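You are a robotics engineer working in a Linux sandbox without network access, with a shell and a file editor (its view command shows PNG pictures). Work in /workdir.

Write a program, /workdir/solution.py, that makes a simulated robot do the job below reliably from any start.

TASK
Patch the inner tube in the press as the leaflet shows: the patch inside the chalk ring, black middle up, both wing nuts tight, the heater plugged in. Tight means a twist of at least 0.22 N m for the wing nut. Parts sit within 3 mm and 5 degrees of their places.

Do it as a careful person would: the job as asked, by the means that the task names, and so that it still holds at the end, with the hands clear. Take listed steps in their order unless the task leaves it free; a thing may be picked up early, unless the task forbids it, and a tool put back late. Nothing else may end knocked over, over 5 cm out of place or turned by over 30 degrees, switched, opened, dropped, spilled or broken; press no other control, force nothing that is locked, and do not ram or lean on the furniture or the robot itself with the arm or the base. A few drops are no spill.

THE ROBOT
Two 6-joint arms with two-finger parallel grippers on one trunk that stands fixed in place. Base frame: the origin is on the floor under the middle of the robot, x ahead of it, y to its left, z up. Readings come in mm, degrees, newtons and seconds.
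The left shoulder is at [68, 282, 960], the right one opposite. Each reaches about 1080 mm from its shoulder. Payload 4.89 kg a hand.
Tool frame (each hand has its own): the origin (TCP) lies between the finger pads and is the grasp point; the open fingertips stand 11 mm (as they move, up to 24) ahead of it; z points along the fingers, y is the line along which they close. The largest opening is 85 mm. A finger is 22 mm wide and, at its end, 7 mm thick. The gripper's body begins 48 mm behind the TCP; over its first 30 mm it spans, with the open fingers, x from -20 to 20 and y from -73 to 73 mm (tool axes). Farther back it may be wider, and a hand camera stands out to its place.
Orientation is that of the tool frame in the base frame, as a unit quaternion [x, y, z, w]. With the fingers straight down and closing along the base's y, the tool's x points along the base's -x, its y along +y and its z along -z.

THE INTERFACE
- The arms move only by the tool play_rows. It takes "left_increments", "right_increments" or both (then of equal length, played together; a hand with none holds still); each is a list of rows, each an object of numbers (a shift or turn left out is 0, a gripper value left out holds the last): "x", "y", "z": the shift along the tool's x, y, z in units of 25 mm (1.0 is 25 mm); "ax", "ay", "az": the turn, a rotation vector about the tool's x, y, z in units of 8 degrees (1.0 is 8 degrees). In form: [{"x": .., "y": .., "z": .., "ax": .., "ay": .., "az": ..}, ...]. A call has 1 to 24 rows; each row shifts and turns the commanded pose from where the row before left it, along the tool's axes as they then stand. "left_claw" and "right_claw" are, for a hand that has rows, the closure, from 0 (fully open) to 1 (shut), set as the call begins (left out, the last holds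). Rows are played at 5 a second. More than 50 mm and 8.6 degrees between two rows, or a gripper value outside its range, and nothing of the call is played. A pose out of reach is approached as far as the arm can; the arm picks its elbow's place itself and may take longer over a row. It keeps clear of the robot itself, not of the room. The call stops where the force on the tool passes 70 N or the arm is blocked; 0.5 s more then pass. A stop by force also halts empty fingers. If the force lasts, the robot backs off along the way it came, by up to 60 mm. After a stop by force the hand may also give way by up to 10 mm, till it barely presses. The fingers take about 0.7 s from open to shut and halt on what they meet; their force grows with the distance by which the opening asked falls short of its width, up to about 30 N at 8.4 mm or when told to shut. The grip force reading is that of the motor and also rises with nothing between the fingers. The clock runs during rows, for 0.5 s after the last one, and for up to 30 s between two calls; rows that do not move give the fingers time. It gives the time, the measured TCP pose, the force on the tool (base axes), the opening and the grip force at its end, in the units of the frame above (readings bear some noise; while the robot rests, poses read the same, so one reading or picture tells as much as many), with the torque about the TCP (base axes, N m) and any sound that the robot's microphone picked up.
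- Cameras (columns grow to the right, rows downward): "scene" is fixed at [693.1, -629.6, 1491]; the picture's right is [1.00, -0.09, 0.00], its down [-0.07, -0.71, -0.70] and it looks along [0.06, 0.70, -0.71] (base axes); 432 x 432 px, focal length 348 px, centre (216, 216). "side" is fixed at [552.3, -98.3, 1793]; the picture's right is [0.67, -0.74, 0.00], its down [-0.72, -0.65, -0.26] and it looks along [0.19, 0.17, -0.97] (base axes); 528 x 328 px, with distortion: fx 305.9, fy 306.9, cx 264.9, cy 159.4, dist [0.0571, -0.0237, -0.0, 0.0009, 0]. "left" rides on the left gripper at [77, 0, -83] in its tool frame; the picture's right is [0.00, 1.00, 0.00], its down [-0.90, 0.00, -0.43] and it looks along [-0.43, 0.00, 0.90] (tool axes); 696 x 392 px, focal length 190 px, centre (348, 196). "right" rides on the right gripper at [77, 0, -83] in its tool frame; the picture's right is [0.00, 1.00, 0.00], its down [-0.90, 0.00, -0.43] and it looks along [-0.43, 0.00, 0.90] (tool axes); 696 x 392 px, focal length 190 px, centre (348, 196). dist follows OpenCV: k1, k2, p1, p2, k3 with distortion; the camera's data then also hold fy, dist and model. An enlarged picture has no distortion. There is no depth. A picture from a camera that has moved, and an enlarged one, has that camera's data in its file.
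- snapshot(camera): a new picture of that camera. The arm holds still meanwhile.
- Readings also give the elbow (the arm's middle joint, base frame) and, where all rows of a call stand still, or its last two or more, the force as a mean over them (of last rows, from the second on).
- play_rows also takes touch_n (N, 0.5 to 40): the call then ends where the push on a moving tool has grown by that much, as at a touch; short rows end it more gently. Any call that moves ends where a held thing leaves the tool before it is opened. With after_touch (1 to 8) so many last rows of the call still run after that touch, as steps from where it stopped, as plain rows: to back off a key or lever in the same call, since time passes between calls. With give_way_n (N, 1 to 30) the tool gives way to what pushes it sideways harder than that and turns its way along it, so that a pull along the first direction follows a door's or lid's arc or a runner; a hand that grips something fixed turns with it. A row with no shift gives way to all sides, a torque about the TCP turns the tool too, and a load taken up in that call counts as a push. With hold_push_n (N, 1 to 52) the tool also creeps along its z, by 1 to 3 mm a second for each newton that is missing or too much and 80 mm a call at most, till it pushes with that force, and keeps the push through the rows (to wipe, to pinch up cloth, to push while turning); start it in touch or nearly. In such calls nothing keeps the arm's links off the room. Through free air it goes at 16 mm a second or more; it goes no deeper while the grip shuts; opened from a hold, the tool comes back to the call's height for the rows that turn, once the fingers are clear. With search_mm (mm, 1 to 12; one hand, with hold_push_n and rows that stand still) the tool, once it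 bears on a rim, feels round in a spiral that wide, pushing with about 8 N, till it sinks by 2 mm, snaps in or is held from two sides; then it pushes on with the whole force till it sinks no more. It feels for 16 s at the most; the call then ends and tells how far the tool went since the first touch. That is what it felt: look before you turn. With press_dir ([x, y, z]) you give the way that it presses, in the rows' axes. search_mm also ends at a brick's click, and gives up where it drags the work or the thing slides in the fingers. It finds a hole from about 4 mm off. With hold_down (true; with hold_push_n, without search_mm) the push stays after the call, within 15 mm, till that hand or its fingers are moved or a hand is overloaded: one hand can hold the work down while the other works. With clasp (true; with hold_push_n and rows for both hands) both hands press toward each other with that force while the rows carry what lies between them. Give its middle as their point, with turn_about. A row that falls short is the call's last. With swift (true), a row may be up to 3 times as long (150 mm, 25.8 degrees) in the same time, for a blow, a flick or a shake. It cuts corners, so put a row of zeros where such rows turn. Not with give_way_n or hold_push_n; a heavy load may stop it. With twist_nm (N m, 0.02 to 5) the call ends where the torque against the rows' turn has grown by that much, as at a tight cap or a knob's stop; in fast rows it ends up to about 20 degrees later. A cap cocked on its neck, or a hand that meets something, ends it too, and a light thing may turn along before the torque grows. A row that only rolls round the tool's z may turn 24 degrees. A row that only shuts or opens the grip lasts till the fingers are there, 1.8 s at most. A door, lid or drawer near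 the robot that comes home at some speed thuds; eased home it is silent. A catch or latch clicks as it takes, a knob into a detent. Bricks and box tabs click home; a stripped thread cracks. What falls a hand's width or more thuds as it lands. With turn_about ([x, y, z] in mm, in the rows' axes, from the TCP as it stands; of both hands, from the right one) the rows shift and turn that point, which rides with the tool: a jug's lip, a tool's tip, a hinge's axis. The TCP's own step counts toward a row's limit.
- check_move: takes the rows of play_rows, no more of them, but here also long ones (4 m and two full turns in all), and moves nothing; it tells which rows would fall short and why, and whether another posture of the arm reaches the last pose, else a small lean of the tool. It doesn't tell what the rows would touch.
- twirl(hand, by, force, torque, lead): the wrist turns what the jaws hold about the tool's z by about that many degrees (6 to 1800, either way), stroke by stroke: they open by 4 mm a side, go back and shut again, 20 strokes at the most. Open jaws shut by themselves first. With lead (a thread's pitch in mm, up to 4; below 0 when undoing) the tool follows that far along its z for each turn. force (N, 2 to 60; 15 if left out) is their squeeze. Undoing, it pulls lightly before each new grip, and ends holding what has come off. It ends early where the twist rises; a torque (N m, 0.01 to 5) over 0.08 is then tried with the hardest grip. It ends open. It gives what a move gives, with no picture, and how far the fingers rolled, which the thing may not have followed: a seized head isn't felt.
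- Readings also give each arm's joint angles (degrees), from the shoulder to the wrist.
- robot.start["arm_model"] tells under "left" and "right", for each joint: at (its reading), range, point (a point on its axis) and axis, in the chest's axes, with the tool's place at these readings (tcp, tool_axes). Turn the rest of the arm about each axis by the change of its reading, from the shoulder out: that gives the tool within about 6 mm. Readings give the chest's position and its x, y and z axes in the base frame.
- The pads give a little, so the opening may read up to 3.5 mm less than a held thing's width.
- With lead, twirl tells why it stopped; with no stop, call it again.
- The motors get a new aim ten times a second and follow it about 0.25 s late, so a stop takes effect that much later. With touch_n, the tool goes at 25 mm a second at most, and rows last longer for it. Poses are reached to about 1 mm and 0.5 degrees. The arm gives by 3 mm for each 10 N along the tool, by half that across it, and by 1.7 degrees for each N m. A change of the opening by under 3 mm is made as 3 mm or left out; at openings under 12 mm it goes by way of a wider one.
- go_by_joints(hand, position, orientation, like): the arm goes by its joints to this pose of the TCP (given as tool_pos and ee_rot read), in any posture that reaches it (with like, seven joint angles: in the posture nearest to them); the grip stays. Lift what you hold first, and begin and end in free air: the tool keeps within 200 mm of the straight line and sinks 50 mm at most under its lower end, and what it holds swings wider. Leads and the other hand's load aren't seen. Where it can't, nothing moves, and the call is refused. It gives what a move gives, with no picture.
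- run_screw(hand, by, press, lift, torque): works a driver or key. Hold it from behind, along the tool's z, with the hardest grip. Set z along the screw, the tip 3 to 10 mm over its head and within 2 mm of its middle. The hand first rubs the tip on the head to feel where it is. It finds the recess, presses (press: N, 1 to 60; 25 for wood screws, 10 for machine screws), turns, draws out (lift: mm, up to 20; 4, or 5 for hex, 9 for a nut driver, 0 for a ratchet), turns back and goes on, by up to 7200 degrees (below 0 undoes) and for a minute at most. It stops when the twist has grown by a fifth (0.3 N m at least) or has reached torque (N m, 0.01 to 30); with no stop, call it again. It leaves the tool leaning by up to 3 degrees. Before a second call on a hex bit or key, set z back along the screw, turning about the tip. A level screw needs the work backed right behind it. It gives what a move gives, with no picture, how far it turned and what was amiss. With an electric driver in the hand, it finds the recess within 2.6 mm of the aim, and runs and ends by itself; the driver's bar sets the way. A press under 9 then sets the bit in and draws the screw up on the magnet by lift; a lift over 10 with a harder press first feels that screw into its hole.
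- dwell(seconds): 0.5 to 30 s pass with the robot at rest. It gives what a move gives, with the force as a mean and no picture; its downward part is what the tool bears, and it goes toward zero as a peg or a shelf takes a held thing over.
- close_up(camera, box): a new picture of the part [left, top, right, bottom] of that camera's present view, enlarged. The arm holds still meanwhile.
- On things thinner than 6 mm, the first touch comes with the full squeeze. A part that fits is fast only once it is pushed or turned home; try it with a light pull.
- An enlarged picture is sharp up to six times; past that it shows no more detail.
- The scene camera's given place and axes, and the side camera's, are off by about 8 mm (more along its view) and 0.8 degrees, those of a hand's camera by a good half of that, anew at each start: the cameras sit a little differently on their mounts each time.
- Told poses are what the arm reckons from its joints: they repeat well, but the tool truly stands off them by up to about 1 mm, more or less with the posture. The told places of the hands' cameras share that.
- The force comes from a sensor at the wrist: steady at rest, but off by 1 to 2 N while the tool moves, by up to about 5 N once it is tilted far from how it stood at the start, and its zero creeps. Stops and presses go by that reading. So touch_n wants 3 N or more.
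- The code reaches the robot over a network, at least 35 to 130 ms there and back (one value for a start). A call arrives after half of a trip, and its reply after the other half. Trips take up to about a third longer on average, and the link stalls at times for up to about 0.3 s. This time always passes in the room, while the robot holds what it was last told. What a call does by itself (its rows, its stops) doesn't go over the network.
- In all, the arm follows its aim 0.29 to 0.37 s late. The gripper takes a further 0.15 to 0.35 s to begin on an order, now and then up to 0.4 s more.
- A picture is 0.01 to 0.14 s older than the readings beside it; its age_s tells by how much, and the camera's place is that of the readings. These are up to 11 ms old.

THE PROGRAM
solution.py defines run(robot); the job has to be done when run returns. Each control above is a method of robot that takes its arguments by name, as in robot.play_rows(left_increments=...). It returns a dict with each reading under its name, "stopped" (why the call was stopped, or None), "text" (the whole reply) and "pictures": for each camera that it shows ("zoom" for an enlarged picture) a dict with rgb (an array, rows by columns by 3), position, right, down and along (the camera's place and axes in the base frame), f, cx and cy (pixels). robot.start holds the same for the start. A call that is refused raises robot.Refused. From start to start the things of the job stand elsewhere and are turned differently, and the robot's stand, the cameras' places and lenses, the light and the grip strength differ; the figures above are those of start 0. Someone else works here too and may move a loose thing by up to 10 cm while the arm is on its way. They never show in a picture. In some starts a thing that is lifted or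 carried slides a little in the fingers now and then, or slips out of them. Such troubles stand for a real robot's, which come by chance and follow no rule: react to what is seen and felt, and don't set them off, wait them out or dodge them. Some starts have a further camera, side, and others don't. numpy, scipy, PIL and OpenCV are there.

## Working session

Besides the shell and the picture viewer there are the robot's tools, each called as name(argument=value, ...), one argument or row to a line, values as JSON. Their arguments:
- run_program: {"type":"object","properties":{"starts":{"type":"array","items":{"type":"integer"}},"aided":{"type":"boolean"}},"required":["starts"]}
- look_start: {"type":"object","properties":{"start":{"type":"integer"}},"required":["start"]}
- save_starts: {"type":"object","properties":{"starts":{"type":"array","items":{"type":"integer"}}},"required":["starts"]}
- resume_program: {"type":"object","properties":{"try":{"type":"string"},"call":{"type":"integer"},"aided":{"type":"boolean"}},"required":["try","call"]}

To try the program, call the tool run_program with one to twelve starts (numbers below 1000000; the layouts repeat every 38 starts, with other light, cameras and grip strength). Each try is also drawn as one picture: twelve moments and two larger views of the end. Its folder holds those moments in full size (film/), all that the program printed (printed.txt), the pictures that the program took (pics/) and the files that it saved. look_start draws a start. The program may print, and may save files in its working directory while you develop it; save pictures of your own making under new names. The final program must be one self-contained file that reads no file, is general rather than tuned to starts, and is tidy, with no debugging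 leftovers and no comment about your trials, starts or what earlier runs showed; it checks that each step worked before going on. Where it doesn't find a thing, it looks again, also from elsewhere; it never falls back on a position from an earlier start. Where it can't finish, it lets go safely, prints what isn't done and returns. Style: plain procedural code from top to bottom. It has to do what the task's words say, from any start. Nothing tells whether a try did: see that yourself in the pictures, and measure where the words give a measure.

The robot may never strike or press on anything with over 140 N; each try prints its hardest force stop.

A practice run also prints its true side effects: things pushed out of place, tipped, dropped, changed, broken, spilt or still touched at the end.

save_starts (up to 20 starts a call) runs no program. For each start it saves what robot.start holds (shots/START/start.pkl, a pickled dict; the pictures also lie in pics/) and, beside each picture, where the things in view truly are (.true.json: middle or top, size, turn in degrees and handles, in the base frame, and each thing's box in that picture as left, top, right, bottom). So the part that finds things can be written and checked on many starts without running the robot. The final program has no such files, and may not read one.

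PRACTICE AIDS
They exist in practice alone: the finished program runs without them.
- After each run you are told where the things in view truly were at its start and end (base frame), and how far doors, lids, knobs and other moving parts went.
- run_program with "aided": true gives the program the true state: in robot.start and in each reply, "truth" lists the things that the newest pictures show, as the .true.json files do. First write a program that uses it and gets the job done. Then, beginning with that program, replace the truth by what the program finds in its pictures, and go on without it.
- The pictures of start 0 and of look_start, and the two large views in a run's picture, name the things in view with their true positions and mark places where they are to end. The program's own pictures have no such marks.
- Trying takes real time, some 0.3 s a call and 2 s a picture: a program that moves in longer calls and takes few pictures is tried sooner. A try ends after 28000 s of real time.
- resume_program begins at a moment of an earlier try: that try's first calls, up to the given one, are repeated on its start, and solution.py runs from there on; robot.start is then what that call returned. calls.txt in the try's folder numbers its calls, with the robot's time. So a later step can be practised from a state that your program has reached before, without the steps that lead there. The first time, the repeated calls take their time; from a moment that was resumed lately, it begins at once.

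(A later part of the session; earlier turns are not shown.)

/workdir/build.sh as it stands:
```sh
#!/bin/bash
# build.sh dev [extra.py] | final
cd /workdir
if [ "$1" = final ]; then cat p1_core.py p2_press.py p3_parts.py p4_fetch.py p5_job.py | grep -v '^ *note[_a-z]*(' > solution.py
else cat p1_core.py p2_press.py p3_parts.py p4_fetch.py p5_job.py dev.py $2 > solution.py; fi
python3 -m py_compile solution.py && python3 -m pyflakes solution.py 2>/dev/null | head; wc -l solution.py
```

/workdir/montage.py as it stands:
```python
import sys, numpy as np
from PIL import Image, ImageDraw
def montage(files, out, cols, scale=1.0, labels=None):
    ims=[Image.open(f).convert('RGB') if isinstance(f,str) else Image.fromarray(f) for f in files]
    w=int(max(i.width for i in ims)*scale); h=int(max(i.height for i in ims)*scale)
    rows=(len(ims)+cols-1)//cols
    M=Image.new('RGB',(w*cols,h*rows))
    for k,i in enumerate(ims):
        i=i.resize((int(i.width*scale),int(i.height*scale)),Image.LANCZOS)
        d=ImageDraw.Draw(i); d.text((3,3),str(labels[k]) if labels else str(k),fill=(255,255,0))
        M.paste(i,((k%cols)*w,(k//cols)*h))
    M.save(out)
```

run_program(
  starts=[244,245,246,247,248,249,250,251,252,253,254,255],
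)

```text
start 244: the program ran to its end; ended at 905 s after 509 calls; force stops 0; side effects: none; picture: runs/133_start244/film.png
truly, at the start (base frame, mm): rubber patch middle [584.0, 5.0, 761.0], turned -85.0 degrees; round mould plate middle [749.0, -279.0, 744.0], turned -30.0 degrees; heater block middle [631.0, 167.0, 762.0], turned -179.0 degrees; clamp bar middle [747.0, -410.0, 745.0], turned 138.0 degrees; wing nut middle [613.0, -118.0, 750.0], turned -83.0 degrees; wing nut middle [612.0, -358.0, 750.0], turned 147.0 degrees; heater plug middle [836.0, -266.0, 749.0], turned 92.0 degrees; patch rest middle [584.0, 5.0, 750.0], turned -85.0 degrees
truly, at the end (base frame, mm): rubber patch middle [740.0, -115.0, 781.0], turned -119.0 degrees; round mould plate middle [741.0, -115.0, 787.0], turned -13.0 degrees; heater block middle [741.0, -115.0, 813.0], turned 90.0 degrees; clamp bar middle [741.0, -115.0, 822.0], turned 90.0 degrees; wing nut middle [794.0, -115.0, 837.0], turned -19.0 degrees; wing nut middle [686.0, -115.0, 837.0], turned 163.0 degrees; heater plug middle [741.0, -115.0, 848.0], turned 0.0 degrees; blue lead middle [629.0, 411.0, 743.0]; orange lead middle [629.0, 509.0, 743.0]; blue plug middle [726.0, 434.0, 746.0], turned -90.0 degrees; orange plug middle [726.0, 486.0, 746.0], turned -90.0 degrees; blue plug middle [726.0, 388.0, 746.0], turned -90.0 degrees; orange plug middle [726.0, 532.0, 746.0], turned -90.0 degrees; purple plug middle [726.0, 584.0, 746.0], turned -90.0 degrees

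start 245: the program ran to its end; ended at 812 s after 435 calls; force stops 0; side effects: none; picture: runs/133_start245/film.png
truly, at the start (base frame, mm): rubber patch middle [666.0, 31.0, 761.0], turned -100.0 degrees; round mould plate middle [695.0, 260.0, 744.0], turned 18.0 degrees; heater block middle [816.0, 305.0, 762.0], turned -81.0 degrees; clamp bar middle [977.0, -344.0, 745.0], turned 72.0 degrees; wing nut middle [811.0, -357.0, 750.0], turned -45.0 degrees; wing nut middle [675.0, -197.0, 750.0], turned -76.0 degrees; heater plug middle [961.0, -153.0, 749.0], turned 83.0 degrees; patch rest middle [666.0, 31.0, 750.0], turned -100.0 degrees
truly, at the end (base frame, mm): rubber patch middle [840.0, -15.0, 781.0], turned -121.0 degrees; round mould plate middle [840.0, -15.0, 787.0], turned 26.0 degrees; heater block middle [840.0, -14.0, 813.0], turned -90.0 degrees; clamp bar middle [840.0, -15.0, 822.0], turned 90.0 degrees; wing nut middle [786.0, -15.0, 837.0], turned -22.0 degrees; wing nut middle [894.0, -15.0, 837.0], turned -14.0 degrees; heater plug middle [840.0, -14.0, 848.0], turned 0.0 degrees; blue lead middle [729.0, 511.0, 743.0]; orange lead middle [729.0, 609.0, 743.0]

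start 246: the program ran to its end; ended at 852 s after 497 calls; force stops 0; side effects: none; picture: runs/133_start246/film.png
truly, at the start (base frame, mm): rubber patch middle [785.0, -13.0, 761.0], turned -111.0 degrees; round mould plate middle [911.0, 73.0, 744.0], turned 43.0 degrees; heater block middle [808.0, 182.0, 762.0], turned -93.0 degrees; clamp bar middle [952.0, -469.0, 745.0], turned -101.0 degrees; wing nut middle [748.0, -307.0, 750.0], turned 177.0 degrees; wing nut middle [745.0, -181.0, 750.0], turned -97.0 degrees; heater plug middle [1005.0, -309.0, 749.0], turned 87.0 degrees
truly, at the end (base frame, mm): rubber patch middle [890.0, -164.0, 781.0], turned -130.0 degrees; round mould plate middle [891.0, -164.0, 787.0], turned 21.0 degrees; heater block middle [890.0, -165.0, 813.0], turned -90.0 degrees; clamp bar middle [890.0, -165.0, 822.0], turned -90.0 degrees; wing nut middle [944.0, -165.0, 837.0], turned 165.0 degrees; wing nut middle [836.0, -165.0, 837.0], turned 152.0 degrees; heater plug middle [890.0, -165.0, 848.0], turned 0.0 degrees

start 247: the program ran to its end; ended at 767 s after 465 calls; force stops 0; side effects: none; picture: runs/133_start247/film.png
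truly, at the start (base frame, mm): rubber patch middle [696.0, 18.0, 761.0], turned -81.0 degrees; round mould plate middle [630.0, -128.0, 744.0], turned 136.0 degrees; heater block middle [720.0, 168.0, 762.0], turned 110.0 degrees; clamp bar middle [716.0, -457.0, 745.0], turned 84.0 degrees; wing nut middle [703.0, -345.0, 750.0], turned -30.0 degrees; wing nut middle [660.0, -285.0, 750.0], turned -54.0 degrees; heater plug middle [899.0, -240.0, 749.0], turned 96.0 degrees; blue lead middle [679.0, 361.0, 743.0]; patch rest middle [696.0, 18.0, 750.0], turned -81.0 degrees
truly, at the end (base frame, mm): rubber patch middle [790.0, -165.0, 781.0], turned -103.0 degrees; round mould plate middle [790.0, -166.0, 787.0], turned 126.0 degrees; heater block middle [790.0, -166.0, 813.0], turned 90.0 degrees; clamp bar middle [790.0, -165.0, 822.0], turned 90.0 degrees; wing nut middle [736.0, -165.0, 837.0], turned -12.0 degrees; wing nut middle [844.0, -165.0, 837.0], turned -19.0 degrees; heater plug middle [790.0, -166.0, 848.0], turned 1.0 degrees; orange lead middle [679.0, 459.0, 743.0]; blue lead middle [679.0, 361.0, 743.0]; orange plug middle [776.0, 436.0, 746.0], turned -90.0 degrees; orange plug middle [776.0, 482.0, 746.0], turned -90.0 degrees

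start 248: the program ran to its end; ended at 808 s after 451 calls; force stops 0; side effects: none; picture: runs/133_start248/film.png
truly, at the start (base frame, mm): rubber patch middle [587.0, 115.0, 761.0], turned -58.0 degrees; round mould plate middle [684.0, 71.0, 744.0], turned 0.0 degrees; heater block middle [660.0, 243.0, 762.0], turned -126.0 degrees; clamp bar middle [605.0, -115.0, 745.0], turned -27.0 degrees; wing nut middle [853.0, -267.0, 748.0], turned 32.0 degrees; wing nut middle [574.0, -319.0, 750.0], turned 70.0 degrees; heater plug middle [858.0, -195.0, 749.0], turned 87.0 degrees; patch rest middle [587.0, 115.0, 750.0], turned -58.0 degrees; blue lead middle [629.0, 461.0, 743.0]; blue plug middle [726.0, 438.0, 746.0], turned -90.0 degrees; blue plug middle [726.0, 484.0, 746.0], turned -90.0 degrees
truly, at the end (base frame, mm): rubber patch middle [740.0, -65.0, 781.0], turned -94.0 degrees; round mould plate middle [740.0, -65.0, 787.0], turned 6.0 degrees; heater block middle [741.0, -66.0, 813.0], turned -90.0 degrees; clamp bar middle [740.0, -65.0, 822.0], turned -90.0 degrees; wing nut middle [686.0, -65.0, 837.0], turned 167.0 degrees; wing nut middle [794.0, -65.0, 837.0], turned -22.0 degrees; heater plug middle [741.0, -66.0, 848.0], turned 0.0 degrees; blue lead middle [629.0, 461.0, 743.0]; orange lead middle [629.0, 559.0, 743.0]; blue plug middle [726.0, 438.0, 746.0], turned -90.0 degrees; blue plug middle [726.0, 484.0, 746.0], turned -90.0 degrees; orange plug middle [726.0, 536.0, 746.0], turned -90.0 degrees; orange plug middle [726.0, 582.0, 746.0], turned -90.0 degrees

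start 249: the program ran to its end; ended at 794 s after 441 calls; force stops 0; side effects: none; picture: runs/133_start249/film.png
truly, at the start (base frame, mm): rubber patch middle [685.0, 132.0, 761.0], turned -73.0 degrees; round mould plate middle [735.0, 271.0, 744.0], turned -43.0 degrees; heater block middle [656.0, 404.0, 762.0], turned 24.0 degrees; clamp bar middle [793.0, -265.0, 745.0], turned 85.0 degrees; wing nut middle [707.0, -3.0, 750.0], turned -170.0 degrees; wing nut middle [691.0, -149.0, 750.0], turned -92.0 degrees; heater plug middle [999.0, -81.0, 749.0], turned 86.0 degrees; blue lead middle [729.0, 561.0, 743.0]; blue plug middle [826.0, 538.0, 746.0], turned -90.0 degrees; orange lead middle [729.0, 659.0, 743.0]; blue plug middle [826.0, 584.0, 746.0], turned -90.0 degrees; orange plug middle [826.0, 636.0, 746.0], turned -90.0 degrees
truly, at the end (base frame, mm): rubber patch middle [841.0, 34.0, 781.0], turned -109.0 degrees; round mould plate middle [840.0, 35.0, 787.0], turned -47.0 degrees; heater block middle [840.0, 34.0, 813.0], turned 90.0 degrees; clamp bar middle [840.0, 35.0, 822.0], turned 90.0 degrees; wing nut middle [786.0, 35.0, 837.0], turned 155.0 degrees; wing nut middle [894.0, 35.0, 837.0], turned -10.0 degrees; heater plug middle [840.0, 34.0, 848.0], turned -1.0 degrees; blue lead middle [729.0, 561.0, 743.0]

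start 250: the program ran to its end; ended at 742 s after 452 calls; force stops 0; side effects: none; picture: runs/133_start250/film.png
truly, at the start (base frame, mm): rubber patch middle [529.0, -54.0, 761.0], turned -111.0 degrees; round mould plate middle [658.0, 186.0, 744.0], turned -154.0 degrees; heater block middle [626.0, 61.0, 762.0], turned -178.0 degrees; clamp bar middle [589.0, -402.0, 745.0], turned -98.0 degrees; wing nut middle [568.0, -203.0, 750.0], turned 9.0 degrees; wing nut middle [562.0, -155.0, 750.0], turned 92.0 degrees; heater plug middle [836.0, -228.0, 749.0], turned 80.0 degrees; patch rest middle [529.0, -54.0, 750.0], turned -111.0 degrees; blue plug middle [676.0, 388.0, 746.0], turned -90.0 degrees; blue lead middle [579.0, 411.0, 743.0]; blue plug middle [676.0, 434.0, 746.0], turned -90.0 degrees; orange plug middle [676.0, 486.0, 746.0], turned -90.0 degrees; orange lead middle [579.0, 509.0, 743.0]
truly, at the end (base frame, mm): rubber patch middle [691.0, -115.0, 781.0], turned -129.0 degrees; round mould plate middle [691.0, -115.0, 787.0], turned 166.0 degrees; heater block middle [691.0, -115.0, 813.0], turned 90.0 degrees; clamp bar middle [690.0, -114.0, 822.0], turned -90.0 degrees; wing nut middle [636.0, -115.0, 837.0], turned -22.0 degrees; wing nut middle [744.0, -115.0, 837.0], turned -22.0 degrees; heater plug middle [691.0, -115.0, 848.0], turned -1.0 degrees; blue lead middle [579.0, 411.0, 743.0]; orange lead middle [579.0, 509.0, 743.0]; blue plug middle [676.0, 434.0, 746.0], turned -90.0 degrees; orange plug middle [676.0, 486.0, 746.0], turned -90.0 degrees; blue plug middle [676.0, 388.0, 746.0], turned -90.0 degrees; orange plug middle [676.0, 532.0, 746.0], turned -90.0 degrees; purple plug middle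 [676.0, 584.0, 746.0], turned -90.0 degrees

start 251: the program ran to its end; ended at 1294 s after 674 calls; force stops 0; side effects: none; picture: runs/133_start251/film.png
truly, at the start (base frame, mm): rubber patch middle [663.0, 135.0, 761.0], turned -94.0 degrees; round mould plate middle [629.0, 0.0, 744.0], turned -140.0 degrees; heater block middle [701.0, 261.0, 762.0], turned 169.0 degrees; clamp bar middle [784.0, -217.0, 745.0], turned 164.0 degrees; wing nut middle [621.0, -141.0, 750.0], turned 29.0 degrees; wing nut middle [651.0, -75.0, 750.0], turned -19.0 degrees; heater plug middle [945.0, -96.0, 749.0], turned 81.0 degrees; patch rest middle [663.0, 135.0, 750.0], turned -94.0 degrees; blue lead middle [679.0, 511.0, 743.0]
truly, at the end (base frame, mm): rubber patch middle [791.0, -15.0, 781.0], turned -137.0 degrees; round mould plate middle [790.0, -14.0, 787.0], turned -167.0 degrees; heater block middle [790.0, -15.0, 813.0], turned 90.0 degrees; clamp bar middle [790.0, -15.0, 822.0], turned 90.0 degrees; wing nut middle [844.0, -15.0, 837.0], turned -25.0 degrees; wing nut middle [736.0, -15.0, 837.0], turned -17.0 degrees; heater plug middle [790.0, -15.0, 848.0], turned 0.0 degrees; blue lead middle [679.0, 511.0, 743.0]; orange lead middle [679.0, 609.0, 743.0]; blue plug middle [776.0, 488.0, 746.0], turned -90.0 degrees

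start 252: the program ran to its end; ended at 830 s after 481 calls; force stops 0; side effects: none; picture: runs/133_start252/film.png
truly, at the start (base frame, mm): rubber patch middle [602.0, 184.0, 761.0], turned -115.0 degrees; round mould plate middle [691.0, -131.0, 744.0], turned 161.0 degrees; heater block middle [678.0, 373.0, 762.0], turned 164.0 degrees; clamp bar middle [633.0, -233.0, 745.0], turned -60.0 degrees; wing nut middle [571.0, 89.0, 750.0], turned -113.0 degrees; wing nut middle [539.0, -18.0, 750.0], turned -111.0 degrees; heater plug middle [862.0, -116.0, 749.0], turned 97.0 degrees; patch rest middle [602.0, 184.0, 750.0], turned -115.0 degrees; blue lead middle [629.0, 561.0, 743.0]
truly, at the end (base frame, mm): rubber patch middle [740.0, 35.0, 781.0], turned -104.0 degrees; round mould plate middle [741.0, 35.0, 787.0], turned 149.0 degrees; heater block middle [741.0, 35.0, 813.0], turned 89.0 degrees; clamp bar middle [740.0, 35.0, 822.0], turned -91.0 degrees; wing nut middle [686.0, 35.0, 837.0], turned 104.0 degrees; wing nut middle [794.0, 35.0, 837.0], turned 150.0 degrees; heater plug middle [740.0, 35.0, 848.0], turned 0.0 degrees; blue lead middle [629.0, 561.0, 743.0]; orange lead middle [629.0, 659.0, 743.0]; blue plug middle [726.0, 538.0, 746.0], turned -90.0 degrees; blue plug middle [726.0, 584.0, 746.0], turned -90.0 degrees; patch rest middle [602.0, 184.0, 750.0], turned -115.0 degrees

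start 253: the program ran to its end; ended at 736 s after 423 calls; force stops 0; side effects: none; picture: runs/133_start253/film.png
truly, at the start (base frame, mm): rubber patch middle [565.0, 199.0, 761.0], turned -87.0 degrees; round mould plate middle [693.0, 258.0, 744.0], turned 62.0 degrees; heater block middle [667.0, 432.0, 762.0], turned -91.0 degrees; clamp bar middle [606.0, -113.0, 745.0], turned -7.0 degrees; wing nut middle [625.0, 41.0, 750.0], turned -90.0 degrees; wing nut middle [612.0, -273.0, 750.0], turned -16.0 degrees; heater plug middle [862.0, -117.0, 749.0], turned 93.0 degrees; patch rest middle [565.0, 199.0, 750.0], turned -87.0 degrees
truly, at the end (base frame, mm): rubber patch middle [741.0, 35.0, 781.0], turned -124.0 degrees; round mould plate middle [740.0, 35.0, 787.0], turned 65.0 degrees; heater block middle [740.0, 35.0, 813.0], turned -90.0 degrees; clamp bar middle [740.0, 35.0, 822.0], turned -90.0 degrees; wing nut middle [686.0, 35.0, 837.0], turned 2.0 degrees; wing nut middle [794.0, 35.0, 837.0], turned -28.0 degrees; heater plug middle [740.0, 35.0, 848.0], turned 0.0 degrees; blue lead middle [629.0, 561.0, 743.0]; orange lead middle [629.0, 659.0, 743.0]; blue plug middle [726.0, 538.0, 746.0], turned -90.0 degrees; patch rest middle [565.0, 199.0, 750.0], turned -87.0 degrees; blue plug middle [726.0, 584.0, 746.0], turned -90.0 degrees

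start 254: the program ran to its end; ended at 1063 s after 603 calls; force stops 0; side effects: none; picture: runs/133_start254/film.png
truly, at the start (base frame, mm): rubber patch middle [700.0, 17.0, 761.0], turned -61.0 degrees; round mould plate middle [664.0, -264.0, 744.0], turned -61.0 degrees; heater block middle [775.0, 228.0, 762.0], turned 47.0 degrees; clamp bar middle [727.0, -337.0, 745.0], turned -91.0 degrees; wing nut middle [667.0, -398.0, 750.0], turned 121.0 degrees; wing nut middle [641.0, -63.0, 750.0], turned -136.0 degrees; heater plug middle [915.0, -247.0, 749.0], turned 83.0 degrees; blue lead middle [679.0, 361.0, 743.0]; blue plug middle [776.0, 338.0, 746.0], turned -90.0 degrees; blue plug middle [776.0, 384.0, 746.0], turned -90.0 degrees; patch rest middle [700.0, 17.0, 750.0], turned -61.0 degrees; orange lead middle [679.0, 459.0, 743.0]; orange plug middle [776.0, 436.0, 746.0], turned -90.0 degrees; orange plug middle [776.0, 482.0, 746.0], turned -90.0 degrees
truly, at the end (base frame, mm): rubber patch middle [792.0, -165.0, 781.0], turned -80.0 degrees; round mould plate middle [791.0, -165.0, 787.0], turned -61.0 degrees; heater block middle [791.0, -165.0, 813.0], turned 90.0 degrees; clamp bar middle [789.0, -164.0, 822.0], turned -90.0 degrees; wing nut middle [844.0, -165.0, 837.0], turned 156.0 degrees; wing nut middle [736.0, -165.0, 837.0], turned 165.0 degrees; heater plug middle [791.0, -165.0, 848.0], turned 0.0 degrees; orange lead middle [679.0, 459.0, 743.0]; blue lead middle [679.0, 361.0, 743.0]; orange plug middle [776.0, 436.0, 746.0], turned -90.0 degrees; orange plug middle [776.0, 482.0, 746.0], turned -90.0 degrees

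start 255: the program ran to its end; ended at 757 s after 433 calls; force stops 0; side effects: none; picture: runs/133_start255/film.png
truly, at the start (base frame, mm): rubber patch middle [655.0, 101.0, 761.0], turned -65.0 degrees; round mould plate middle [613.0, -55.0, 744.0], turned -23.0 degrees; heater block middle [624.0, 322.0, 762.0], turned 37.0 degrees; clamp bar middle [685.0, -374.0, 745.0], turned -89.0 degrees; wing nut middle [612.0, -201.0, 750.0], turned -34.0 degrees; wing nut middle [669.0, -274.0, 750.0], turned 71.0 degrees; heater plug middle [885.0, -194.0, 749.0], turned 91.0 degrees; patch rest middle [655.0, 101.0, 750.0], turned -65.0 degrees; heater lead middle [954.0, -200.0, 744.0]; blue lead middle [629.0, 461.0, 743.0]; blue plug middle [726.0, 438.0, 746.0], turned -90.0 degrees
truly, at the end (base frame, mm): rubber patch middle [740.0, -65.0, 781.0], turned -103.0 degrees; round mould plate middle [741.0, -65.0, 787.0], turned -50.0 degrees; heater block middle [740.0, -65.0, 813.0], turned 90.0 degrees; clamp bar middle [739.0, -65.0, 822.0], turned -90.0 degrees; wing nut middle [686.0, -65.0, 837.0], turned -6.0 degrees; wing nut middle [794.0, -65.0, 837.0], turned -35.0 degrees; heater plug middle [740.0, -65.0, 848.0], turned 0.0 degrees; blue lead middle [629.0, 461.0, 743.0]; orange lead middle [629.0, 559.0, 743.0]; blue plug middle [726.0, 438.0, 746.0], turned -90.0 degrees; blue plug middle [726.0, 484.0, 746.0], turned -90.0 degrees; orange plug middle [726.0, 536.0, 746.0], turned -90.0 degrees; orange plug middle [726.0, 582.0, 746.0], turned -90.0 degrees
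```

```bash
cd /workdir; wc -c runs/133_*/printed.txt | tail -13; cat e9.py; echo ------; cat e10.py; tail -3 runs/133_start252/calls.txt; cat runs/080*/log.txt | cut -c1-200; tail -25 runs/080*/solution.py
python3 - <<'E'
import glob,json,numpy as np
from PIL import Image
from montage import montage
files=[];labels=[]
for d in sorted(glob.glob('runs/133_*')):
    last=None
    for f in sorted(glob.glob(d+'/pics/*_zoom.png')):
        im=np.asarray(Image.open(f).convert('RGB')).astype(float)
        r,g,b=im[...,0],im[...,1],im[...,2]
        orange=((r>1.8*g)&(g>1.25*b)&(r>70))
        yellow=(r>150)&(g>150)&(b<0.75*g)
        if orange.mean()>0.02 and yellow.mean()>0.008: last=f
    files.append(last);labels.append(d[-3:]+' '+last[-12:-9])
montage(files,'m_faces133.png',4,0.48,labels)
E
```

```text
0 runs/133_start244/printed.txt
0 runs/133_start245/printed.txt
0 runs/133_start246/printed.txt
0 runs/133_start247/printed.txt
0 runs/133_start248/printed.txt
0 runs/133_start249/printed.txt
0 runs/133_start250/printed.txt
0 runs/133_start251/printed.txt
0 runs/133_start252/printed.txt
0 runs/133_start253/printed.txt
0 runs/133_start254/printed.txt
0 runs/133_start255/printed.txt
0 total
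def nut_truth(tag):
    at,axes=tool('right'); F=reading('right','wrist_force')
    T=[t for t in call('snapshot',camera='right')['truth'] if 'wing nut' in t['name'] and t['centre'][0]<850]
    note('   T',tag,[(np.array(t['centre'])-(786,-115,845),t.get('tilt')) for t in T[:1]],'tool',at-(786,-115,845),'F',F)
def experiment():
    hand='right'; state['last_hand']='right'
    at,axes=tool(hand)
    held=(vec(0.2,0.05,29.2),axes.T@press_frame(hand))
    seat=on_press(hand,-54,0,NUT_START)
    for nudge in ((1.3,0),(0,1.3),(0.5,-0.5),(1.8,0.8),(-1.3,0.6),(1,1),(-2,-1),(2.5,0),(0,-2.6),(-2.6,0)):
        place,axes=tool_for(held,seat+vec(*nudge,0),press_frame(hand))
        settle(hand,place+UP*8,axes); t=state['readings']['clock']; o=tool(hand)[0]-(786,-115,845)
        gap=sink(hand,'nut',place,axes); nut_truth(('from',o[:2],'gap',gap,'s',state['readings']['clock']-t))
        shift(hand,UP*(10-gap),rest=1)
    note('held',held_pose(hand,'nut',held)[0])
    ok=lower(hand,'nut',held,seat,8.0)
    nut=dict(hand=hand,end=-1,wings=state['press'][hand][1]); note('RESULT',ok,takes_thread(nut)); nut_truth('end')
------
def run(robot):
    rebegin(robot)
    state['ring']=vec(740,-65,779.9); state['press']={h:(state['ring'],0.0) for h in HANDS}
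    def nuts(): return sorted((t['centre'],t.get('yaw')) for t in call('snapshot',camera='right')['truth'] if 'wing nut' in t['name'])
    for end,w in ((-1,106),(1,152)):
        nut=dict(hand='right',end=end,wings=w,height=BAR_TOP+0.5,turned=2200.0)
        wind_back(nut); note('before',nuts())
        note('tight',tighten(nut,15)); leave(nut); note('after',nuts())
479 823.1 s close_up
480 826.8 s play_rows
481 830.3 s play_rows
673 #3 before (((686.00 -65.00 837.00) 106.00) ((794.00 -65.00 837.00) 152.00))
691 #17 tighten -1 2200.00 32.50 0.00 16.80 [0.70 3.7 2.00] (6 9 15 16 15 16 15 18 24 !35 32)
691 #17 tight True
693 #20 after (((686.00 -65.00 837.00) 105.00) ((794.00 -65.00 837.00) 152.00))
698 #23 before (((686.00 -65.00 837.00) 105.00) ((794.00 -65.00 837.00) 152.00))
720 #40 tighten 1 2200.00 33.50 -0.02 16.80 [1.60 -0.30 1.90] (14 13 17 19 20 19 18 21 17 28 !32 25 !55 33)
720 #40 tight True
722 #43 after (((686.00 -65.00 837.00) 105.00) ((794.00 -65.00 837.00) 151.00))
    note('  stack',tag,' '.join('%s%s t%s'%(k,tuple(int(c) for c in np.array(t['centre'])-r),t.get('tilt')) for k in ('patch','plate','block','bar','nut','plug') for t in T if NAMES[k] in t['name'] and np.linalg.norm((np.array(t['centre'])-r)[:2])<70).replace(', ',','))
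def note_state():
    save_state(str(state['calls']))
def restore(robot,text):
    import base64
    state.update(pickle.loads(base64.b64decode(text))); state.update(robot=robot,readings=dict(robot.start),emptied={},survey=[]); state.setdefault('missed',[])

def note_crash():
    note(traceback.format_exc()[-900:])
def note_where(kind):
    if 'truth' not in state['readings']: return
    r=np.round((state['ring']-(690,35,780))/50)*50+(690,35,780)
    T=call('snapshot',camera='scene')['truth']+call('snapshot',camera=state.get('last_hand','right'))['truth']
    note('  where',kind,sorted({(tuple(int(round(c)) for c in np.array(t['centre'])-r),t.get('tilt')) for t in T if NAMES[kind] in t['name']}))
def rebegin(robot):
    robot.start['pictures']={h:robot.snapshot(camera=h)['pictures'][h] for h in HANDS}
    begin(robot)
def run(robot):
    rebegin(robot)
    state['ring']=vec(740,-65,779.9); state['press']={h:(state['ring'],0.0) for h in HANDS}
    def nuts(): return sorted((t['centre'],t.get('yaw')) for t in call('snapshot',camera='right')['truth'] if 'wing nut' in t['name'])
    for end,w in ((-1,106),(1,152)):
        nut=dict(hand='right',end=end,wings=w,height=BAR_TOP+0.5,turned=2200.0)
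        wind_back(nut); note('before',nuts())
        note('tight',tighten(nut,15)); leave(nut); note('after',nuts())
```

View /workdir/m_faces133.png

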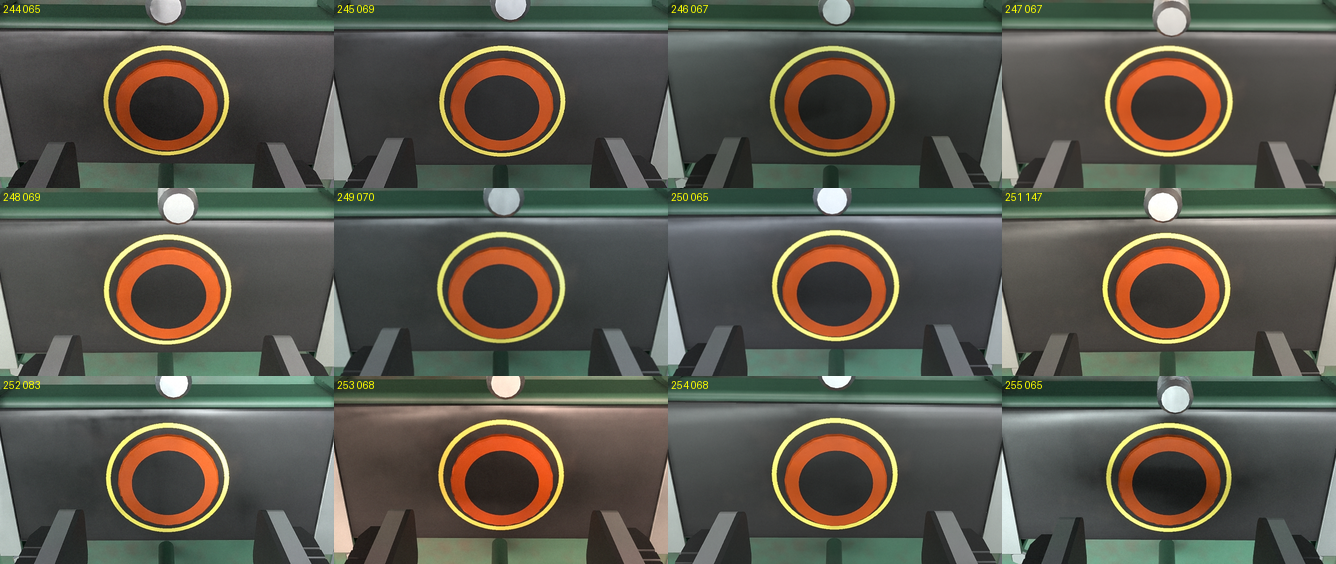

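```bash
cd /workdir && sed 's/vec(740,-65,779.9)/vec(740,35,779.9)/; s/(-1,106),(1,152)/(-1,104),(1,150)/' e10.py > e12.py && ./build.sh dev e12.py
```

```text
1753 solution.py
```

resume_program(
  try="133_start252",
  call=481,
  aided=true,
)

```text
start 252: the program ran to its end; ended at 900 s after 56 calls; force stops 0; side effects: none; picture: runs/134_start252/film.png
truly, at the start (base frame, mm): rubber patch middle [602.0, 184.0, 761.0], turned -115.0 degrees; round mould plate middle [691.0, -131.0, 744.0], turned 161.0 degrees; heater block middle [678.0, 373.0, 762.0], turned 164.0 degrees; clamp bar middle [633.0, -233.0, 745.0], turned -60.0 degrees; wing nut middle [571.0, 89.0, 750.0], turned -113.0 degrees; wing nut middle [539.0, -18.0, 750.0], turned -111.0 degrees; heater plug middle [862.0, -116.0, 749.0], turned 97.0 degrees; patch rest middle [602.0, 184.0, 750.0], turned -115.0 degrees; blue lead middle [629.0, 561.0, 743.0]
truly, at the end (base frame, mm): rubber patch middle [740.0, 35.0, 781.0], turned -104.0 degrees; round mould plate middle [741.0, 35.0, 787.0], turned 149.0 degrees; heater block middle [741.0, 35.0, 813.0], turned 89.0 degrees; clamp bar middle [740.0, 35.0, 822.0], turned -91.0 degrees; wing nut middle [686.0, 35.0, 837.0], turned 103.0 degrees; wing nut middle [794.0, 35.0, 837.0], turned 149.0 degrees; heater plug middle [742.0, 36.0, 849.0], turned -7.0 degrees; heater lead middle [863.0, 14.0, 839.0]; punctured inner tube middle [953.0, 35.0, 760.0]; patch rest middle [602.0, 184.0, 750.0], turned -115.0 degrees; leaflet middle [1092.0, 112.0, 1033.0], turned -90.0 degrees; blue lead middle [629.0, 561.0, 743.0]; orange lead middle [629.0, 659.0, 743.0]; blue plug middle [726.0, 538.0, 746.0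], turned -90.0 degrees; blue plug middle [726.0, 584.0, 746.0], turned -90.0 degrees
```

```bash
cd /workdir && cut -c1-220 runs/134_start252/log.txt; cp final_v12.py solution.py; ./build.sh final; cmp solution.py final_v12.py && echo same
```

```text
836 #3 before (((686.00 35.00 837.00) 104.00) ((794.00 35.00 837.00) 150.00))
856 #18 tighten -1 2200.00 32.50 -0.01 16.80 [-2.10 0.10 0.30] (14 8 18 20 18 19 21 16 21 17 !50 35)
856 #18 tight True
859 #21 after (((686.00 35.00 837.00) 103.00) ((794.00 35.00 837.00) 150.00))
868 #28 before (((686.00 35.00 837.00) 103.00) ((794.00 35.00 837.00) 150.00))
898 #51 tighten 1 2200.00 33.50 -0.01 16.80 [0.70 0.80 -0.10] (10 13 13 17 18 20 18 20 20 19 !41 24 !44 26 !51 34)
898 #51 tight True
900 #54 after (((686.00 35.00 837.00) 103.00) ((794.00 35.00 837.00) 149.00))
1638 solution.py
same
```

run_program(
  starts=[256,257,258,259,260,261,262,263,264,265,266,267],
)

```text
start 256: the program ran to its end; ended at 697 s after 405 calls; force stops 0; side effects: none; picture: runs/135_start256/film.png
truly, at the start (base frame, mm): rubber patch middle [538.0, 110.0, 761.0], turned -87.0 degrees; round mould plate middle [587.0, -30.0, 744.0], turned -20.0 degrees; heater block middle [567.0, 292.0, 762.0], turned -45.0 degrees; clamp bar middle [703.0, -272.0, 745.0], turned 19.0 degrees; wing nut middle [618.0, -151.0, 750.0], turned 5.0 degrees; wing nut middle [639.0, -101.0, 750.0], turned -95.0 degrees; heater plug middle [833.0, -61.0, 749.0], turned 84.0 degrees; blue plug middle [676.0, 538.0, 746.0], turned -90.0 degrees; blue plug middle [676.0, 584.0, 746.0], turned -90.0 degrees; blue lead middle [579.0, 561.0, 743.0]; orange plug middle [676.0, 636.0, 746.0], turned -90.0 degrees; orange plug middle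 [676.0, 682.0, 746.0], turned -90.0 degrees; orange lead middle [579.0, 659.0, 743.0]; patch rest middle [538.0, 110.0, 750.0], turned -87.0 degrees; purple plug middle [676.0, 734.0, 746.0], turned -90.0 degrees
truly, at the end (base frame, mm): rubber patch middle [691.0, 35.0, 781.0], turned -125.0 degrees; round mould plate middle [691.0, 34.0, 787.0], turned -43.0 degrees; heater block middle [691.0, 35.0, 813.0], turned -90.0 degrees; clamp bar middle [690.0, 34.0, 822.0], turned 90.0 degrees; wing nut middle [744.0, 35.0, 837.0], turned -23.0 degrees; wing nut middle [636.0, 35.0, 837.0], turned 162.0 degrees; heater plug middle [691.0, 35.0, 849.0], turned 0.0 degrees; blue lead middle [579.0, 561.0, 743.0]; blue plug middle [676.0, 538.0, 746.0], turned -90.0 degrees; orange lead middle [579.0, 659.0, 743.0]; blue plug middle [676.0, 584.0, 746.0], turned -90.0 degrees; orange plug middle [676.0, 636.0, 746.0], turned -90.0 degrees

start 257: the program ran to its end; ended at 803 s after 453 calls; force stops 0; side effects: none; picture: runs/135_start257/film.png
truly, at the start (base frame, mm): rubber patch middle [726.0, 66.0, 761.0], turned -95.0 degrees; round mould plate middle [791.0, 162.0, 744.0], turned -158.0 degrees; heater block middle [806.0, 289.0, 762.0], turned -10.0 degrees; clamp bar middle [896.0, -359.0, 745.0], turned -176.0 degrees; wing nut middle [689.0, -408.0, 750.0], turned -135.0 degrees; wing nut middle [722.0, -52.0, 750.0], turned 125.0 degrees; heater plug middle [980.0, -188.0, 749.0], turned 82.0 degrees; patch rest middle [726.0, 66.0, 750.0], turned -95.0 degrees; blue lead middle [729.0, 461.0, 743.0]; blue plug middle [826.0, 438.0, 746.0], turned -90.0 degrees; blue plug middle [826.0, 484.0, 746.0], turned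 -90.0 degrees; orange lead middle [729.0, 559.0, 743.0]; orange plug middle [826.0, 536.0, 746.0], turned -90.0 degrees
truly, at the end (base frame, mm): rubber patch middle [840.0, -65.0, 781.0], turned -117.0 degrees; round mould plate middle [840.0, -65.0, 787.0], turned -153.0 degrees; heater block middle [841.0, -65.0, 813.0], turned -90.0 degrees; clamp bar middle [840.0, -66.0, 822.0], turned -90.0 degrees; wing nut middle [786.0, -65.0, 837.0], turned 174.0 degrees; wing nut middle [894.0, -65.0, 837.0], turned 155.0 degrees; heater plug middle [840.0, -65.0, 848.0], turned 0.0 degrees; blue lead middle [729.0, 461.0, 743.0]; orange lead middle [729.0, 559.0, 743.0]

start 258: the program ran to its end; ended at 875 s after 500 calls; force stops 0; side effects: none; picture: runs/135_start258/film.png
truly, at the start (base frame, mm): rubber patch middle [741.0, 56.0, 761.0], turned -62.0 degrees; round mould plate middle [701.0, 93.0, 744.0], turned 140.0 degrees; heater block middle [733.0, 194.0, 762.0], turned 92.0 degrees; clamp bar middle [802.0, -321.0, 745.0], turned 114.0 degrees; wing nut middle [713.0, -161.0, 750.0], turned 164.0 degrees; wing nut middle [669.0, 111.0, 750.0], turned -95.0 degrees; heater plug middle [997.0, -200.0, 749.0], turned 83.0 degrees
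truly, at the end (base frame, mm): rubber patch middle [841.0, -65.0, 781.0], turned -85.0 degrees; round mould plate middle [840.0, -65.0, 787.0], turned 162.0 degrees; heater block middle [840.0, -65.0, 813.0], turned 90.0 degrees; clamp bar middle [841.0, -66.0, 822.0], turned 90.0 degrees; wing nut middle [894.0, -65.0, 837.0], turned 147.0 degrees; wing nut middle [786.0, -65.0, 837.0], turned 166.0 degrees; heater plug middle [840.0, -65.0, 848.0], turned 0.0 degrees; blue lead middle [729.0, 461.0, 743.0]; orange lead middle [729.0, 559.0, 743.0]

start 259: the program ran to its end; ended at 900 s after 506 calls; force stops 0; side effects: none; picture: runs/135_start259/film.png
truly, at the start (base frame, mm): rubber patch middle [584.0, 62.0, 761.0], turned -105.0 degrees; round mould plate middle [600.0, -39.0, 744.0], turned 87.0 degrees; heater block middle [651.0, 274.0, 762.0], turned 161.0 degrees; clamp bar middle [618.0, -201.0, 745.0], turned -67.0 degrees; wing nut middle [651.0, -107.0, 750.0], turned 112.0 degrees; wing nut middle [647.0, -309.0, 750.0], turned -99.0 degrees; heater plug middle [903.0, -144.0, 749.0], turned 89.0 degrees; patch rest middle [584.0, 62.0, 750.0], turned -105.0 degrees; blue plug middle [726.0, 488.0, 746.0], turned -90.0 degrees; blue lead middle [629.0, 511.0, 743.0]; blue plug middle [726.0, 534.0, 746.0], turned -90.0 degrees; orange plug middle [726.0, 586.0, 746.0], turned -90.0 degrees
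truly, at the end (base frame, mm): rubber patch middle [740.0, -16.0, 781.0], turned -142.0 degrees; round mould plate middle [741.0, -15.0, 787.0], turned 65.0 degrees; heater block middle [740.0, -15.0, 813.0], turned 90.0 degrees; clamp bar middle [740.0, -16.0, 822.0], turned -90.0 degrees; wing nut middle [794.0, -15.0, 837.0], turned 155.0 degrees; wing nut middle [686.0, -15.0, 837.0], turned -11.0 degrees; heater plug middle [740.0, -14.0, 848.0], turned 0.0 degrees; blue lead middle [629.0, 511.0, 743.0]; orange lead middle [629.0, 609.0, 743.0]; blue plug middle [726.0, 488.0, 746.0], turned -90.0 degrees; blue plug middle [726.0, 534.0, 746.0], turned -90.0 degrees; orange plug middle [726.0, 586.0, 746.0], turned -90.0 degrees

start 260: the program ran to its end; ended at 767 s after 425 calls; force stops 0; side effects: none; picture: runs/135_start260/film.png
truly, at the start (base frame, mm): rubber patch middle [643.0, 69.0, 761.0], turned -97.0 degrees; round mould plate middle [643.0, -26.0, 744.0], turned 29.0 degrees; heater block middle [728.0, 244.0, 762.0], turned -104.0 degrees; clamp bar middle [680.0, -386.0, 745.0], turned -88.0 degrees; wing nut middle [665.0, -117.0, 750.0], turned 49.0 degrees; wing nut middle [698.0, -225.0, 750.0], turned -85.0 degrees; heater plug middle [909.0, -138.0, 749.0], turned 88.0 degrees; blue lead middle [679.0, 461.0, 743.0]; blue plug middle [776.0, 438.0, 746.0], turned -90.0 degrees; patch rest middle [643.0, 69.0, 750.0], turned -97.0 degrees; blue plug middle [776.0, 484.0, 746.0], turned -90.0 degrees; orange lead middle [679.0, 559.0, 743.0]; orange plug middle [776.0, 536.0, 746.0], turned -90.0 degrees
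truly, at the end (base frame, mm): rubber patch middle [790.0, -66.0, 781.0], turned -133.0 degrees; round mould plate middle [790.0, -65.0, 787.0], turned 4.0 degrees; heater block middle [790.0, -65.0, 813.0], turned -91.0 degrees; clamp bar middle [790.0, -65.0, 822.0], turned -90.0 degrees; wing nut middle [844.0, -65.0, 837.0], turned -21.0 degrees; wing nut middle [736.0, -65.0, 837.0], turned 165.0 degrees; heater plug middle [790.0, -65.0, 848.0], turned 0.0 degrees; blue lead middle [679.0, 461.0, 743.0]; orange lead middle [679.0, 559.0, 743.0]; blue plug middle [776.0, 438.0, 746.0], turned -90.0 degrees; blue plug middle [776.0, 484.0, 746.0], turned -90.0 degrees

start 261: the program ran to its end; ended at 257 s after 193 calls; force stops 0; side effects: none; picture: runs/135_start261/film.png
truly, at the start (base frame, mm): rubber patch middle [680.0, 95.0, 761.0], turned -110.0 degrees; round mould plate middle [666.0, 286.0, 744.0], turned -178.0 degrees; heater block middle [840.0, 343.0, 762.0], turned -1.0 degrees; clamp bar middle [740.0, -321.0, 745.0], turned 160.0 degrees; wing nut middle [685.0, -89.0, 750.0], turned -141.0 degrees; wing nut middle [728.0, -192.0, 750.0], turned 84.0 degrees; heater plug middle [940.0, -154.0, 749.0], turned 87.0 degrees; patch rest middle [680.0, 95.0, 750.0], turned -110.0 degrees; blue lead middle [729.0, 511.0, 743.0]; blue plug middle [826.0, 488.0, 746.0], turned -90.0 degrees
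truly, at the end (base frame, mm): rubber patch middle [826.0, 28.0, 781.0], turned -153.0 degrees; round mould plate middle [666.0, 286.0, 744.0], turned -178.0 degrees; heater block middle [840.0, 343.0, 762.0], turned -1.0 degrees; clamp bar middle [740.0, -321.0, 745.0], turned 160.0 degrees; wing nut middle [685.0, -89.0, 750.0], turned -141.0 degrees; wing nut middle [728.0, -192.0, 750.0], turned 84.0 degrees; heater plug middle [940.0, -154.0, 749.0], turned 87.0 degrees; blue lead middle [729.0, 511.0, 743.0]; orange lead middle [729.0, 609.0, 743.0]
Stopped because the patch does not sit in its place. Not done: patch, plate, block, bar, wing nuts, plug

start 262: the program ran to its end; ended at 783 s after 418 calls; force stops 0; side effects: none; picture: runs/135_start262/film.png
truly, at the start (base frame, mm): rubber patch middle [659.0, 66.0, 761.0], turned -71.0 degrees; round mould plate middle [706.0, 180.0, 744.0], turned 145.0 degrees; heater block middle [650.0, 275.0, 762.0], turned -86.0 degrees; clamp bar middle [573.0, -353.0, 745.0], turned -5.0 degrees; wing nut middle [599.0, -215.0, 750.0], turned -92.0 degrees; wing nut middle [670.0, -213.0, 750.0], turned 157.0 degrees; heater plug middle [869.0, -143.0, 749.0], turned 95.0 degrees; patch rest middle [659.0, 66.0, 750.0], turned -71.0 degrees; blue plug middle [726.0, 438.0, 746.0], turned -90.0 degrees; blue lead middle [629.0, 461.0, 743.0]; blue plug middle [726.0, 484.0, 746.0], turned -90.0 degrees
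truly, at the end (base frame, mm): rubber patch middle [741.0, -66.0, 781.0], turned -111.0 degrees; round mould plate middle [741.0, -65.0, 787.0], turned 149.0 degrees; heater block middle [739.0, -66.0, 813.0], turned -90.0 degrees; clamp bar middle [739.0, -65.0, 822.0], turned 90.0 degrees; wing nut middle [794.0, -65.0, 837.0], turned 156.0 degrees; wing nut middle [686.0, -65.0, 837.0], turned 172.0 degrees; heater plug middle [739.0, -66.0, 848.0], turned 0.0 degrees; blue lead middle [629.0, 461.0, 743.0]; orange lead middle [629.0, 559.0, 743.0]; blue plug middle [726.0, 438.0, 746.0], turned -90.0 degrees; blue plug middle [726.0, 484.0, 746.0], turned -90.0 degrees; orange plug middle [726.0, 536.0, 746.0], turned -90.0 degrees; orange plug middle [726.0, 582.0, 746.0], turned -90.0 degrees

start 263: the program ran to its end; ended at 835 s after 468 calls; force stops 0; side effects: none; picture: runs/135_start263/film.png
truly, at the start (base frame, mm): rubber patch middle [607.0, 60.0, 761.0], turned -58.0 degrees; round mould plate middle [706.0, 140.0, 744.0], turned -99.0 degrees; heater block middle [608.0, 237.0, 762.0], turned -93.0 degrees; clamp bar middle [753.0, -346.0, 745.0], turned 2.0 degrees; wing nut middle [571.0, -25.0, 750.0], turned 80.0 degrees; wing nut middle [670.0, -357.0, 750.0], turned -155.0 degrees; heater plug middle [866.0, -230.0, 749.0], turned 87.0 degrees; blue lead middle [629.0, 411.0, 743.0]; patch rest middle [607.0, 60.0, 750.0], turned -58.0 degrees
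truly, at the end (base frame, mm): rubber patch middle [740.0, -116.0, 781.0], turned -94.0 degrees; round mould plate middle [740.0, -116.0, 787.0], turned -111.0 degrees; heater block middle [740.0, -115.0, 813.0], turned -90.0 degrees; clamp bar middle [740.0, -116.0, 822.0], turned 90.0 degrees; wing nut middle [794.0, -115.0, 837.0], turned -26.0 degrees; wing nut middle [686.0, -115.0, 837.0], turned 165.0 degrees; heater plug middle [740.0, -116.0, 849.0], turned 0.0 degrees; blue lead middle [629.0, 411.0, 743.0]; orange lead middle [629.0, 509.0, 743.0]; blue plug middle [726.0, 434.0, 746.0], turned -90.0 degrees; orange plug middle [726.0, 486.0, 746.0], turned -90.0 degrees; blue plug middle [726.0, 388.0, 746.0], turned -90.0 degrees; orange plug middle [726.0, 532.0, 746.0], turned -90.0 degrees; purple plug middle [726.0, 584.0, 746.0], turned -90.0 degrees

start 264: the program ran to its end; ended at 813 s after 442 calls; force stops 0; side effects: none; picture: runs/135_start264/film.png
truly, at the start (base frame, mm): rubber patch middle [706.0, 171.0, 761.0], turned -88.0 degrees; round mould plate middle [794.0, 164.0, 744.0], turned -20.0 degrees; heater block middle [682.0, 385.0, 762.0], turned 173.0 degrees; clamp bar middle [842.0, -358.0, 745.0], turned -90.0 degrees; wing nut middle [761.0, -159.0, 750.0], turned -71.0 degrees; wing nut middle [686.0, -3.0, 750.0], turned -175.0 degrees; heater plug middle [946.0, -140.0, 749.0], turned 95.0 degrees; patch rest middle [706.0, 171.0, 750.0], turned -88.0 degrees; blue lead middle [729.0, 511.0, 743.0]
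truly, at the end (base frame, mm): rubber patch middle [841.0, -15.0, 781.0], turned -127.0 degrees; round mould plate middle [842.0, -15.0, 787.0], turned -17.0 degrees; heater block middle [840.0, -16.0, 813.0], turned 90.0 degrees; clamp bar middle [841.0, -15.0, 822.0], turned -90.0 degrees; wing nut middle [786.0, -15.0, 837.0], turned -18.0 degrees; wing nut middle [894.0, -15.0, 837.0], turned 142.0 degrees; heater plug middle [840.0, -16.0, 848.0], turned 0.0 degrees; blue lead middle [729.0, 511.0, 743.0]; orange lead middle [729.0, 609.0, 743.0]

start 265: the program ran to its end; ended at 761 s after 428 calls; force stops 0; side effects: none; picture: runs/135_start265/film.png
truly, at the start (base frame, mm): rubber patch middle [764.0, 75.0, 761.0], turned -77.0 degrees; round mould plate middle [685.0, -91.0, 744.0], turned -76.0 degrees; heater block middle [700.0, 202.0, 762.0], turned 9.0 degrees; clamp bar middle [770.0, -410.0, 745.0], turned 26.0 degrees; wing nut middle [702.0, -198.0, 750.0], turned 40.0 degrees; wing nut middle [668.0, -256.0, 750.0], turned -104.0 degrees; heater plug middle [954.0, -279.0, 749.0], turned 88.0 degrees; blue lead middle [729.0, 361.0, 743.0]; blue plug middle [826.0, 338.0, 746.0], turned -90.0 degrees; blue plug middle [826.0, 384.0, 746.0], turned -90.0 degrees; orange lead middle [729.0, 459.0, 743.0]; orange plug middle [826.0, 436.0, 746.0], turned -90.0 degrees; patch rest middle [764.0, 75.0, 750.0], turned -77.0 degrees; orange plug middle [826.0, 482.0, 746.0], turned -90.0 degrees; purple plug middle [826.0, 534.0, 746.0], turned -90.0 degrees
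truly, at the end (base frame, mm): rubber patch middle [841.0, -166.0, 781.0], turned -101.0 degrees; round mould plate middle [841.0, -165.0, 787.0], turned -87.0 degrees; heater block middle [840.0, -165.0, 813.0], turned -91.0 degrees; clamp bar middle [841.0, -164.0, 822.0], turned 90.0 degrees; wing nut middle [786.0, -165.0, 837.0], turned -17.0 degrees; wing nut middle [894.0, -165.0, 837.0], turned 162.0 degrees; heater plug middle [840.0, -165.0, 848.0], turned 0.0 degrees; orange lead middle [729.0, 459.0, 743.0]; blue lead middle [729.0, 361.0, 743.0]

start 266: the program ran to its end; ended at 787 s after 433 calls; force stops 0; side effects: none; picture: runs/135_start266/film.png
truly, at the start (base frame, mm): rubber patch middle [625.0, 129.0, 761.0], turned -68.0 degrees; round mould plate middle [695.0, 226.0, 744.0], turned -110.0 degrees; heater block middle [655.0, 346.0, 762.0], turned -139.0 degrees; clamp bar middle [672.0, -249.0, 745.0], turned 61.0 degrees; wing nut middle [634.0, -76.0, 750.0], turned -149.0 degrees; wing nut middle [637.0, 67.0, 750.0], turned 177.0 degrees; heater plug middle [939.0, -129.0, 749.0], turned 91.0 degrees; patch rest middle [625.0, 129.0, 750.0], turned -68.0 degrees; blue lead middle [679.0, 511.0, 743.0]; blue plug middle [776.0, 488.0, 746.0], turned -90.0 degrees
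truly, at the end (base frame, mm): rubber patch middle [791.0, -15.0, 781.0], turned -105.0 degrees; round mould plate middle [791.0, -15.0, 787.0], turned -149.0 degrees; heater block middle [790.0, -15.0, 813.0], turned -91.0 degrees; clamp bar middle [790.0, -14.0, 822.0], turned 90.0 degrees; wing nut middle [844.0, -15.0, 837.0], turned 157.0 degrees; wing nut middle [736.0, -15.0, 837.0], turned 165.0 degrees; heater plug middle [790.0, -15.0, 848.0], turned 0.0 degrees; blue lead middle [679.0, 511.0, 743.0]; orange lead middle [679.0, 609.0, 743.0]; blue plug middle [776.0, 488.0, 746.0], turned -90.0 degrees

start 267: the program ran to its end; ended at 825 s after 468 calls; force stops 0; side effects: none; picture: runs/135_start267/film.png
truly, at the start (base frame, mm): rubber patch middle [604.0, 108.0, 761.0], turned -78.0 degrees; round mould plate middle [761.0, 135.0, 744.0], turned 122.0 degrees; heater block middle [722.0, 274.0, 762.0], turned -88.0 degrees; clamp bar middle [676.0, -339.0, 745.0], turned 102.0 degrees; wing nut middle [602.0, -29.0, 750.0], turned 21.0 degrees; wing nut middle [647.0, -210.0, 750.0], turned -19.0 degrees; heater plug middle [859.0, -194.0, 749.0], turned 95.0 degrees; patch rest middle [604.0, 108.0, 750.0], turned -78.0 degrees; blue plug middle [726.0, 438.0, 746.0], turned -90.0 degrees; blue lead middle [629.0, 461.0, 743.0]; blue plug middle [726.0, 484.0, 746.0], turned -90.0 degrees; orange plug middle [726.0, 536.0, 746.0], turned -90.0 degrees; orange lead middle [629.0, 559.0, 743.0]; orange plug middle [726.0, 582.0, 746.0], turned -90.0 degrees
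truly, at the end (base frame, mm): rubber patch middle [740.0, -66.0, 781.0], turned -116.0 degrees; round mould plate middle [740.0, -65.0, 787.0], turned 146.0 degrees; heater block middle [740.0, -66.0, 813.0], turned -90.0 degrees; clamp bar middle [741.0, -65.0, 822.0], turned 90.0 degrees; wing nut middle [686.0, -65.0, 837.0], turned -20.0 degrees; wing nut middle [794.0, -65.0, 837.0], turned -38.0 degrees; heater plug middle [740.0, -66.0, 848.0], turned 0.0 degrees; blue lead middle [629.0, 461.0, 743.0]; orange lead middle [629.0, 559.0, 743.0]; blue plug middle [726.0, 438.0, 746.0], turned -90.0 degrees; blue plug middle [726.0, 484.0, 746.0], turned -90.0 degrees; orange plug middle [726.0, 536.0, 746.0], turned -90.0 degrees; orange plug middle [726.0, 582.0, 746.0], turned -90.0 degrees
```

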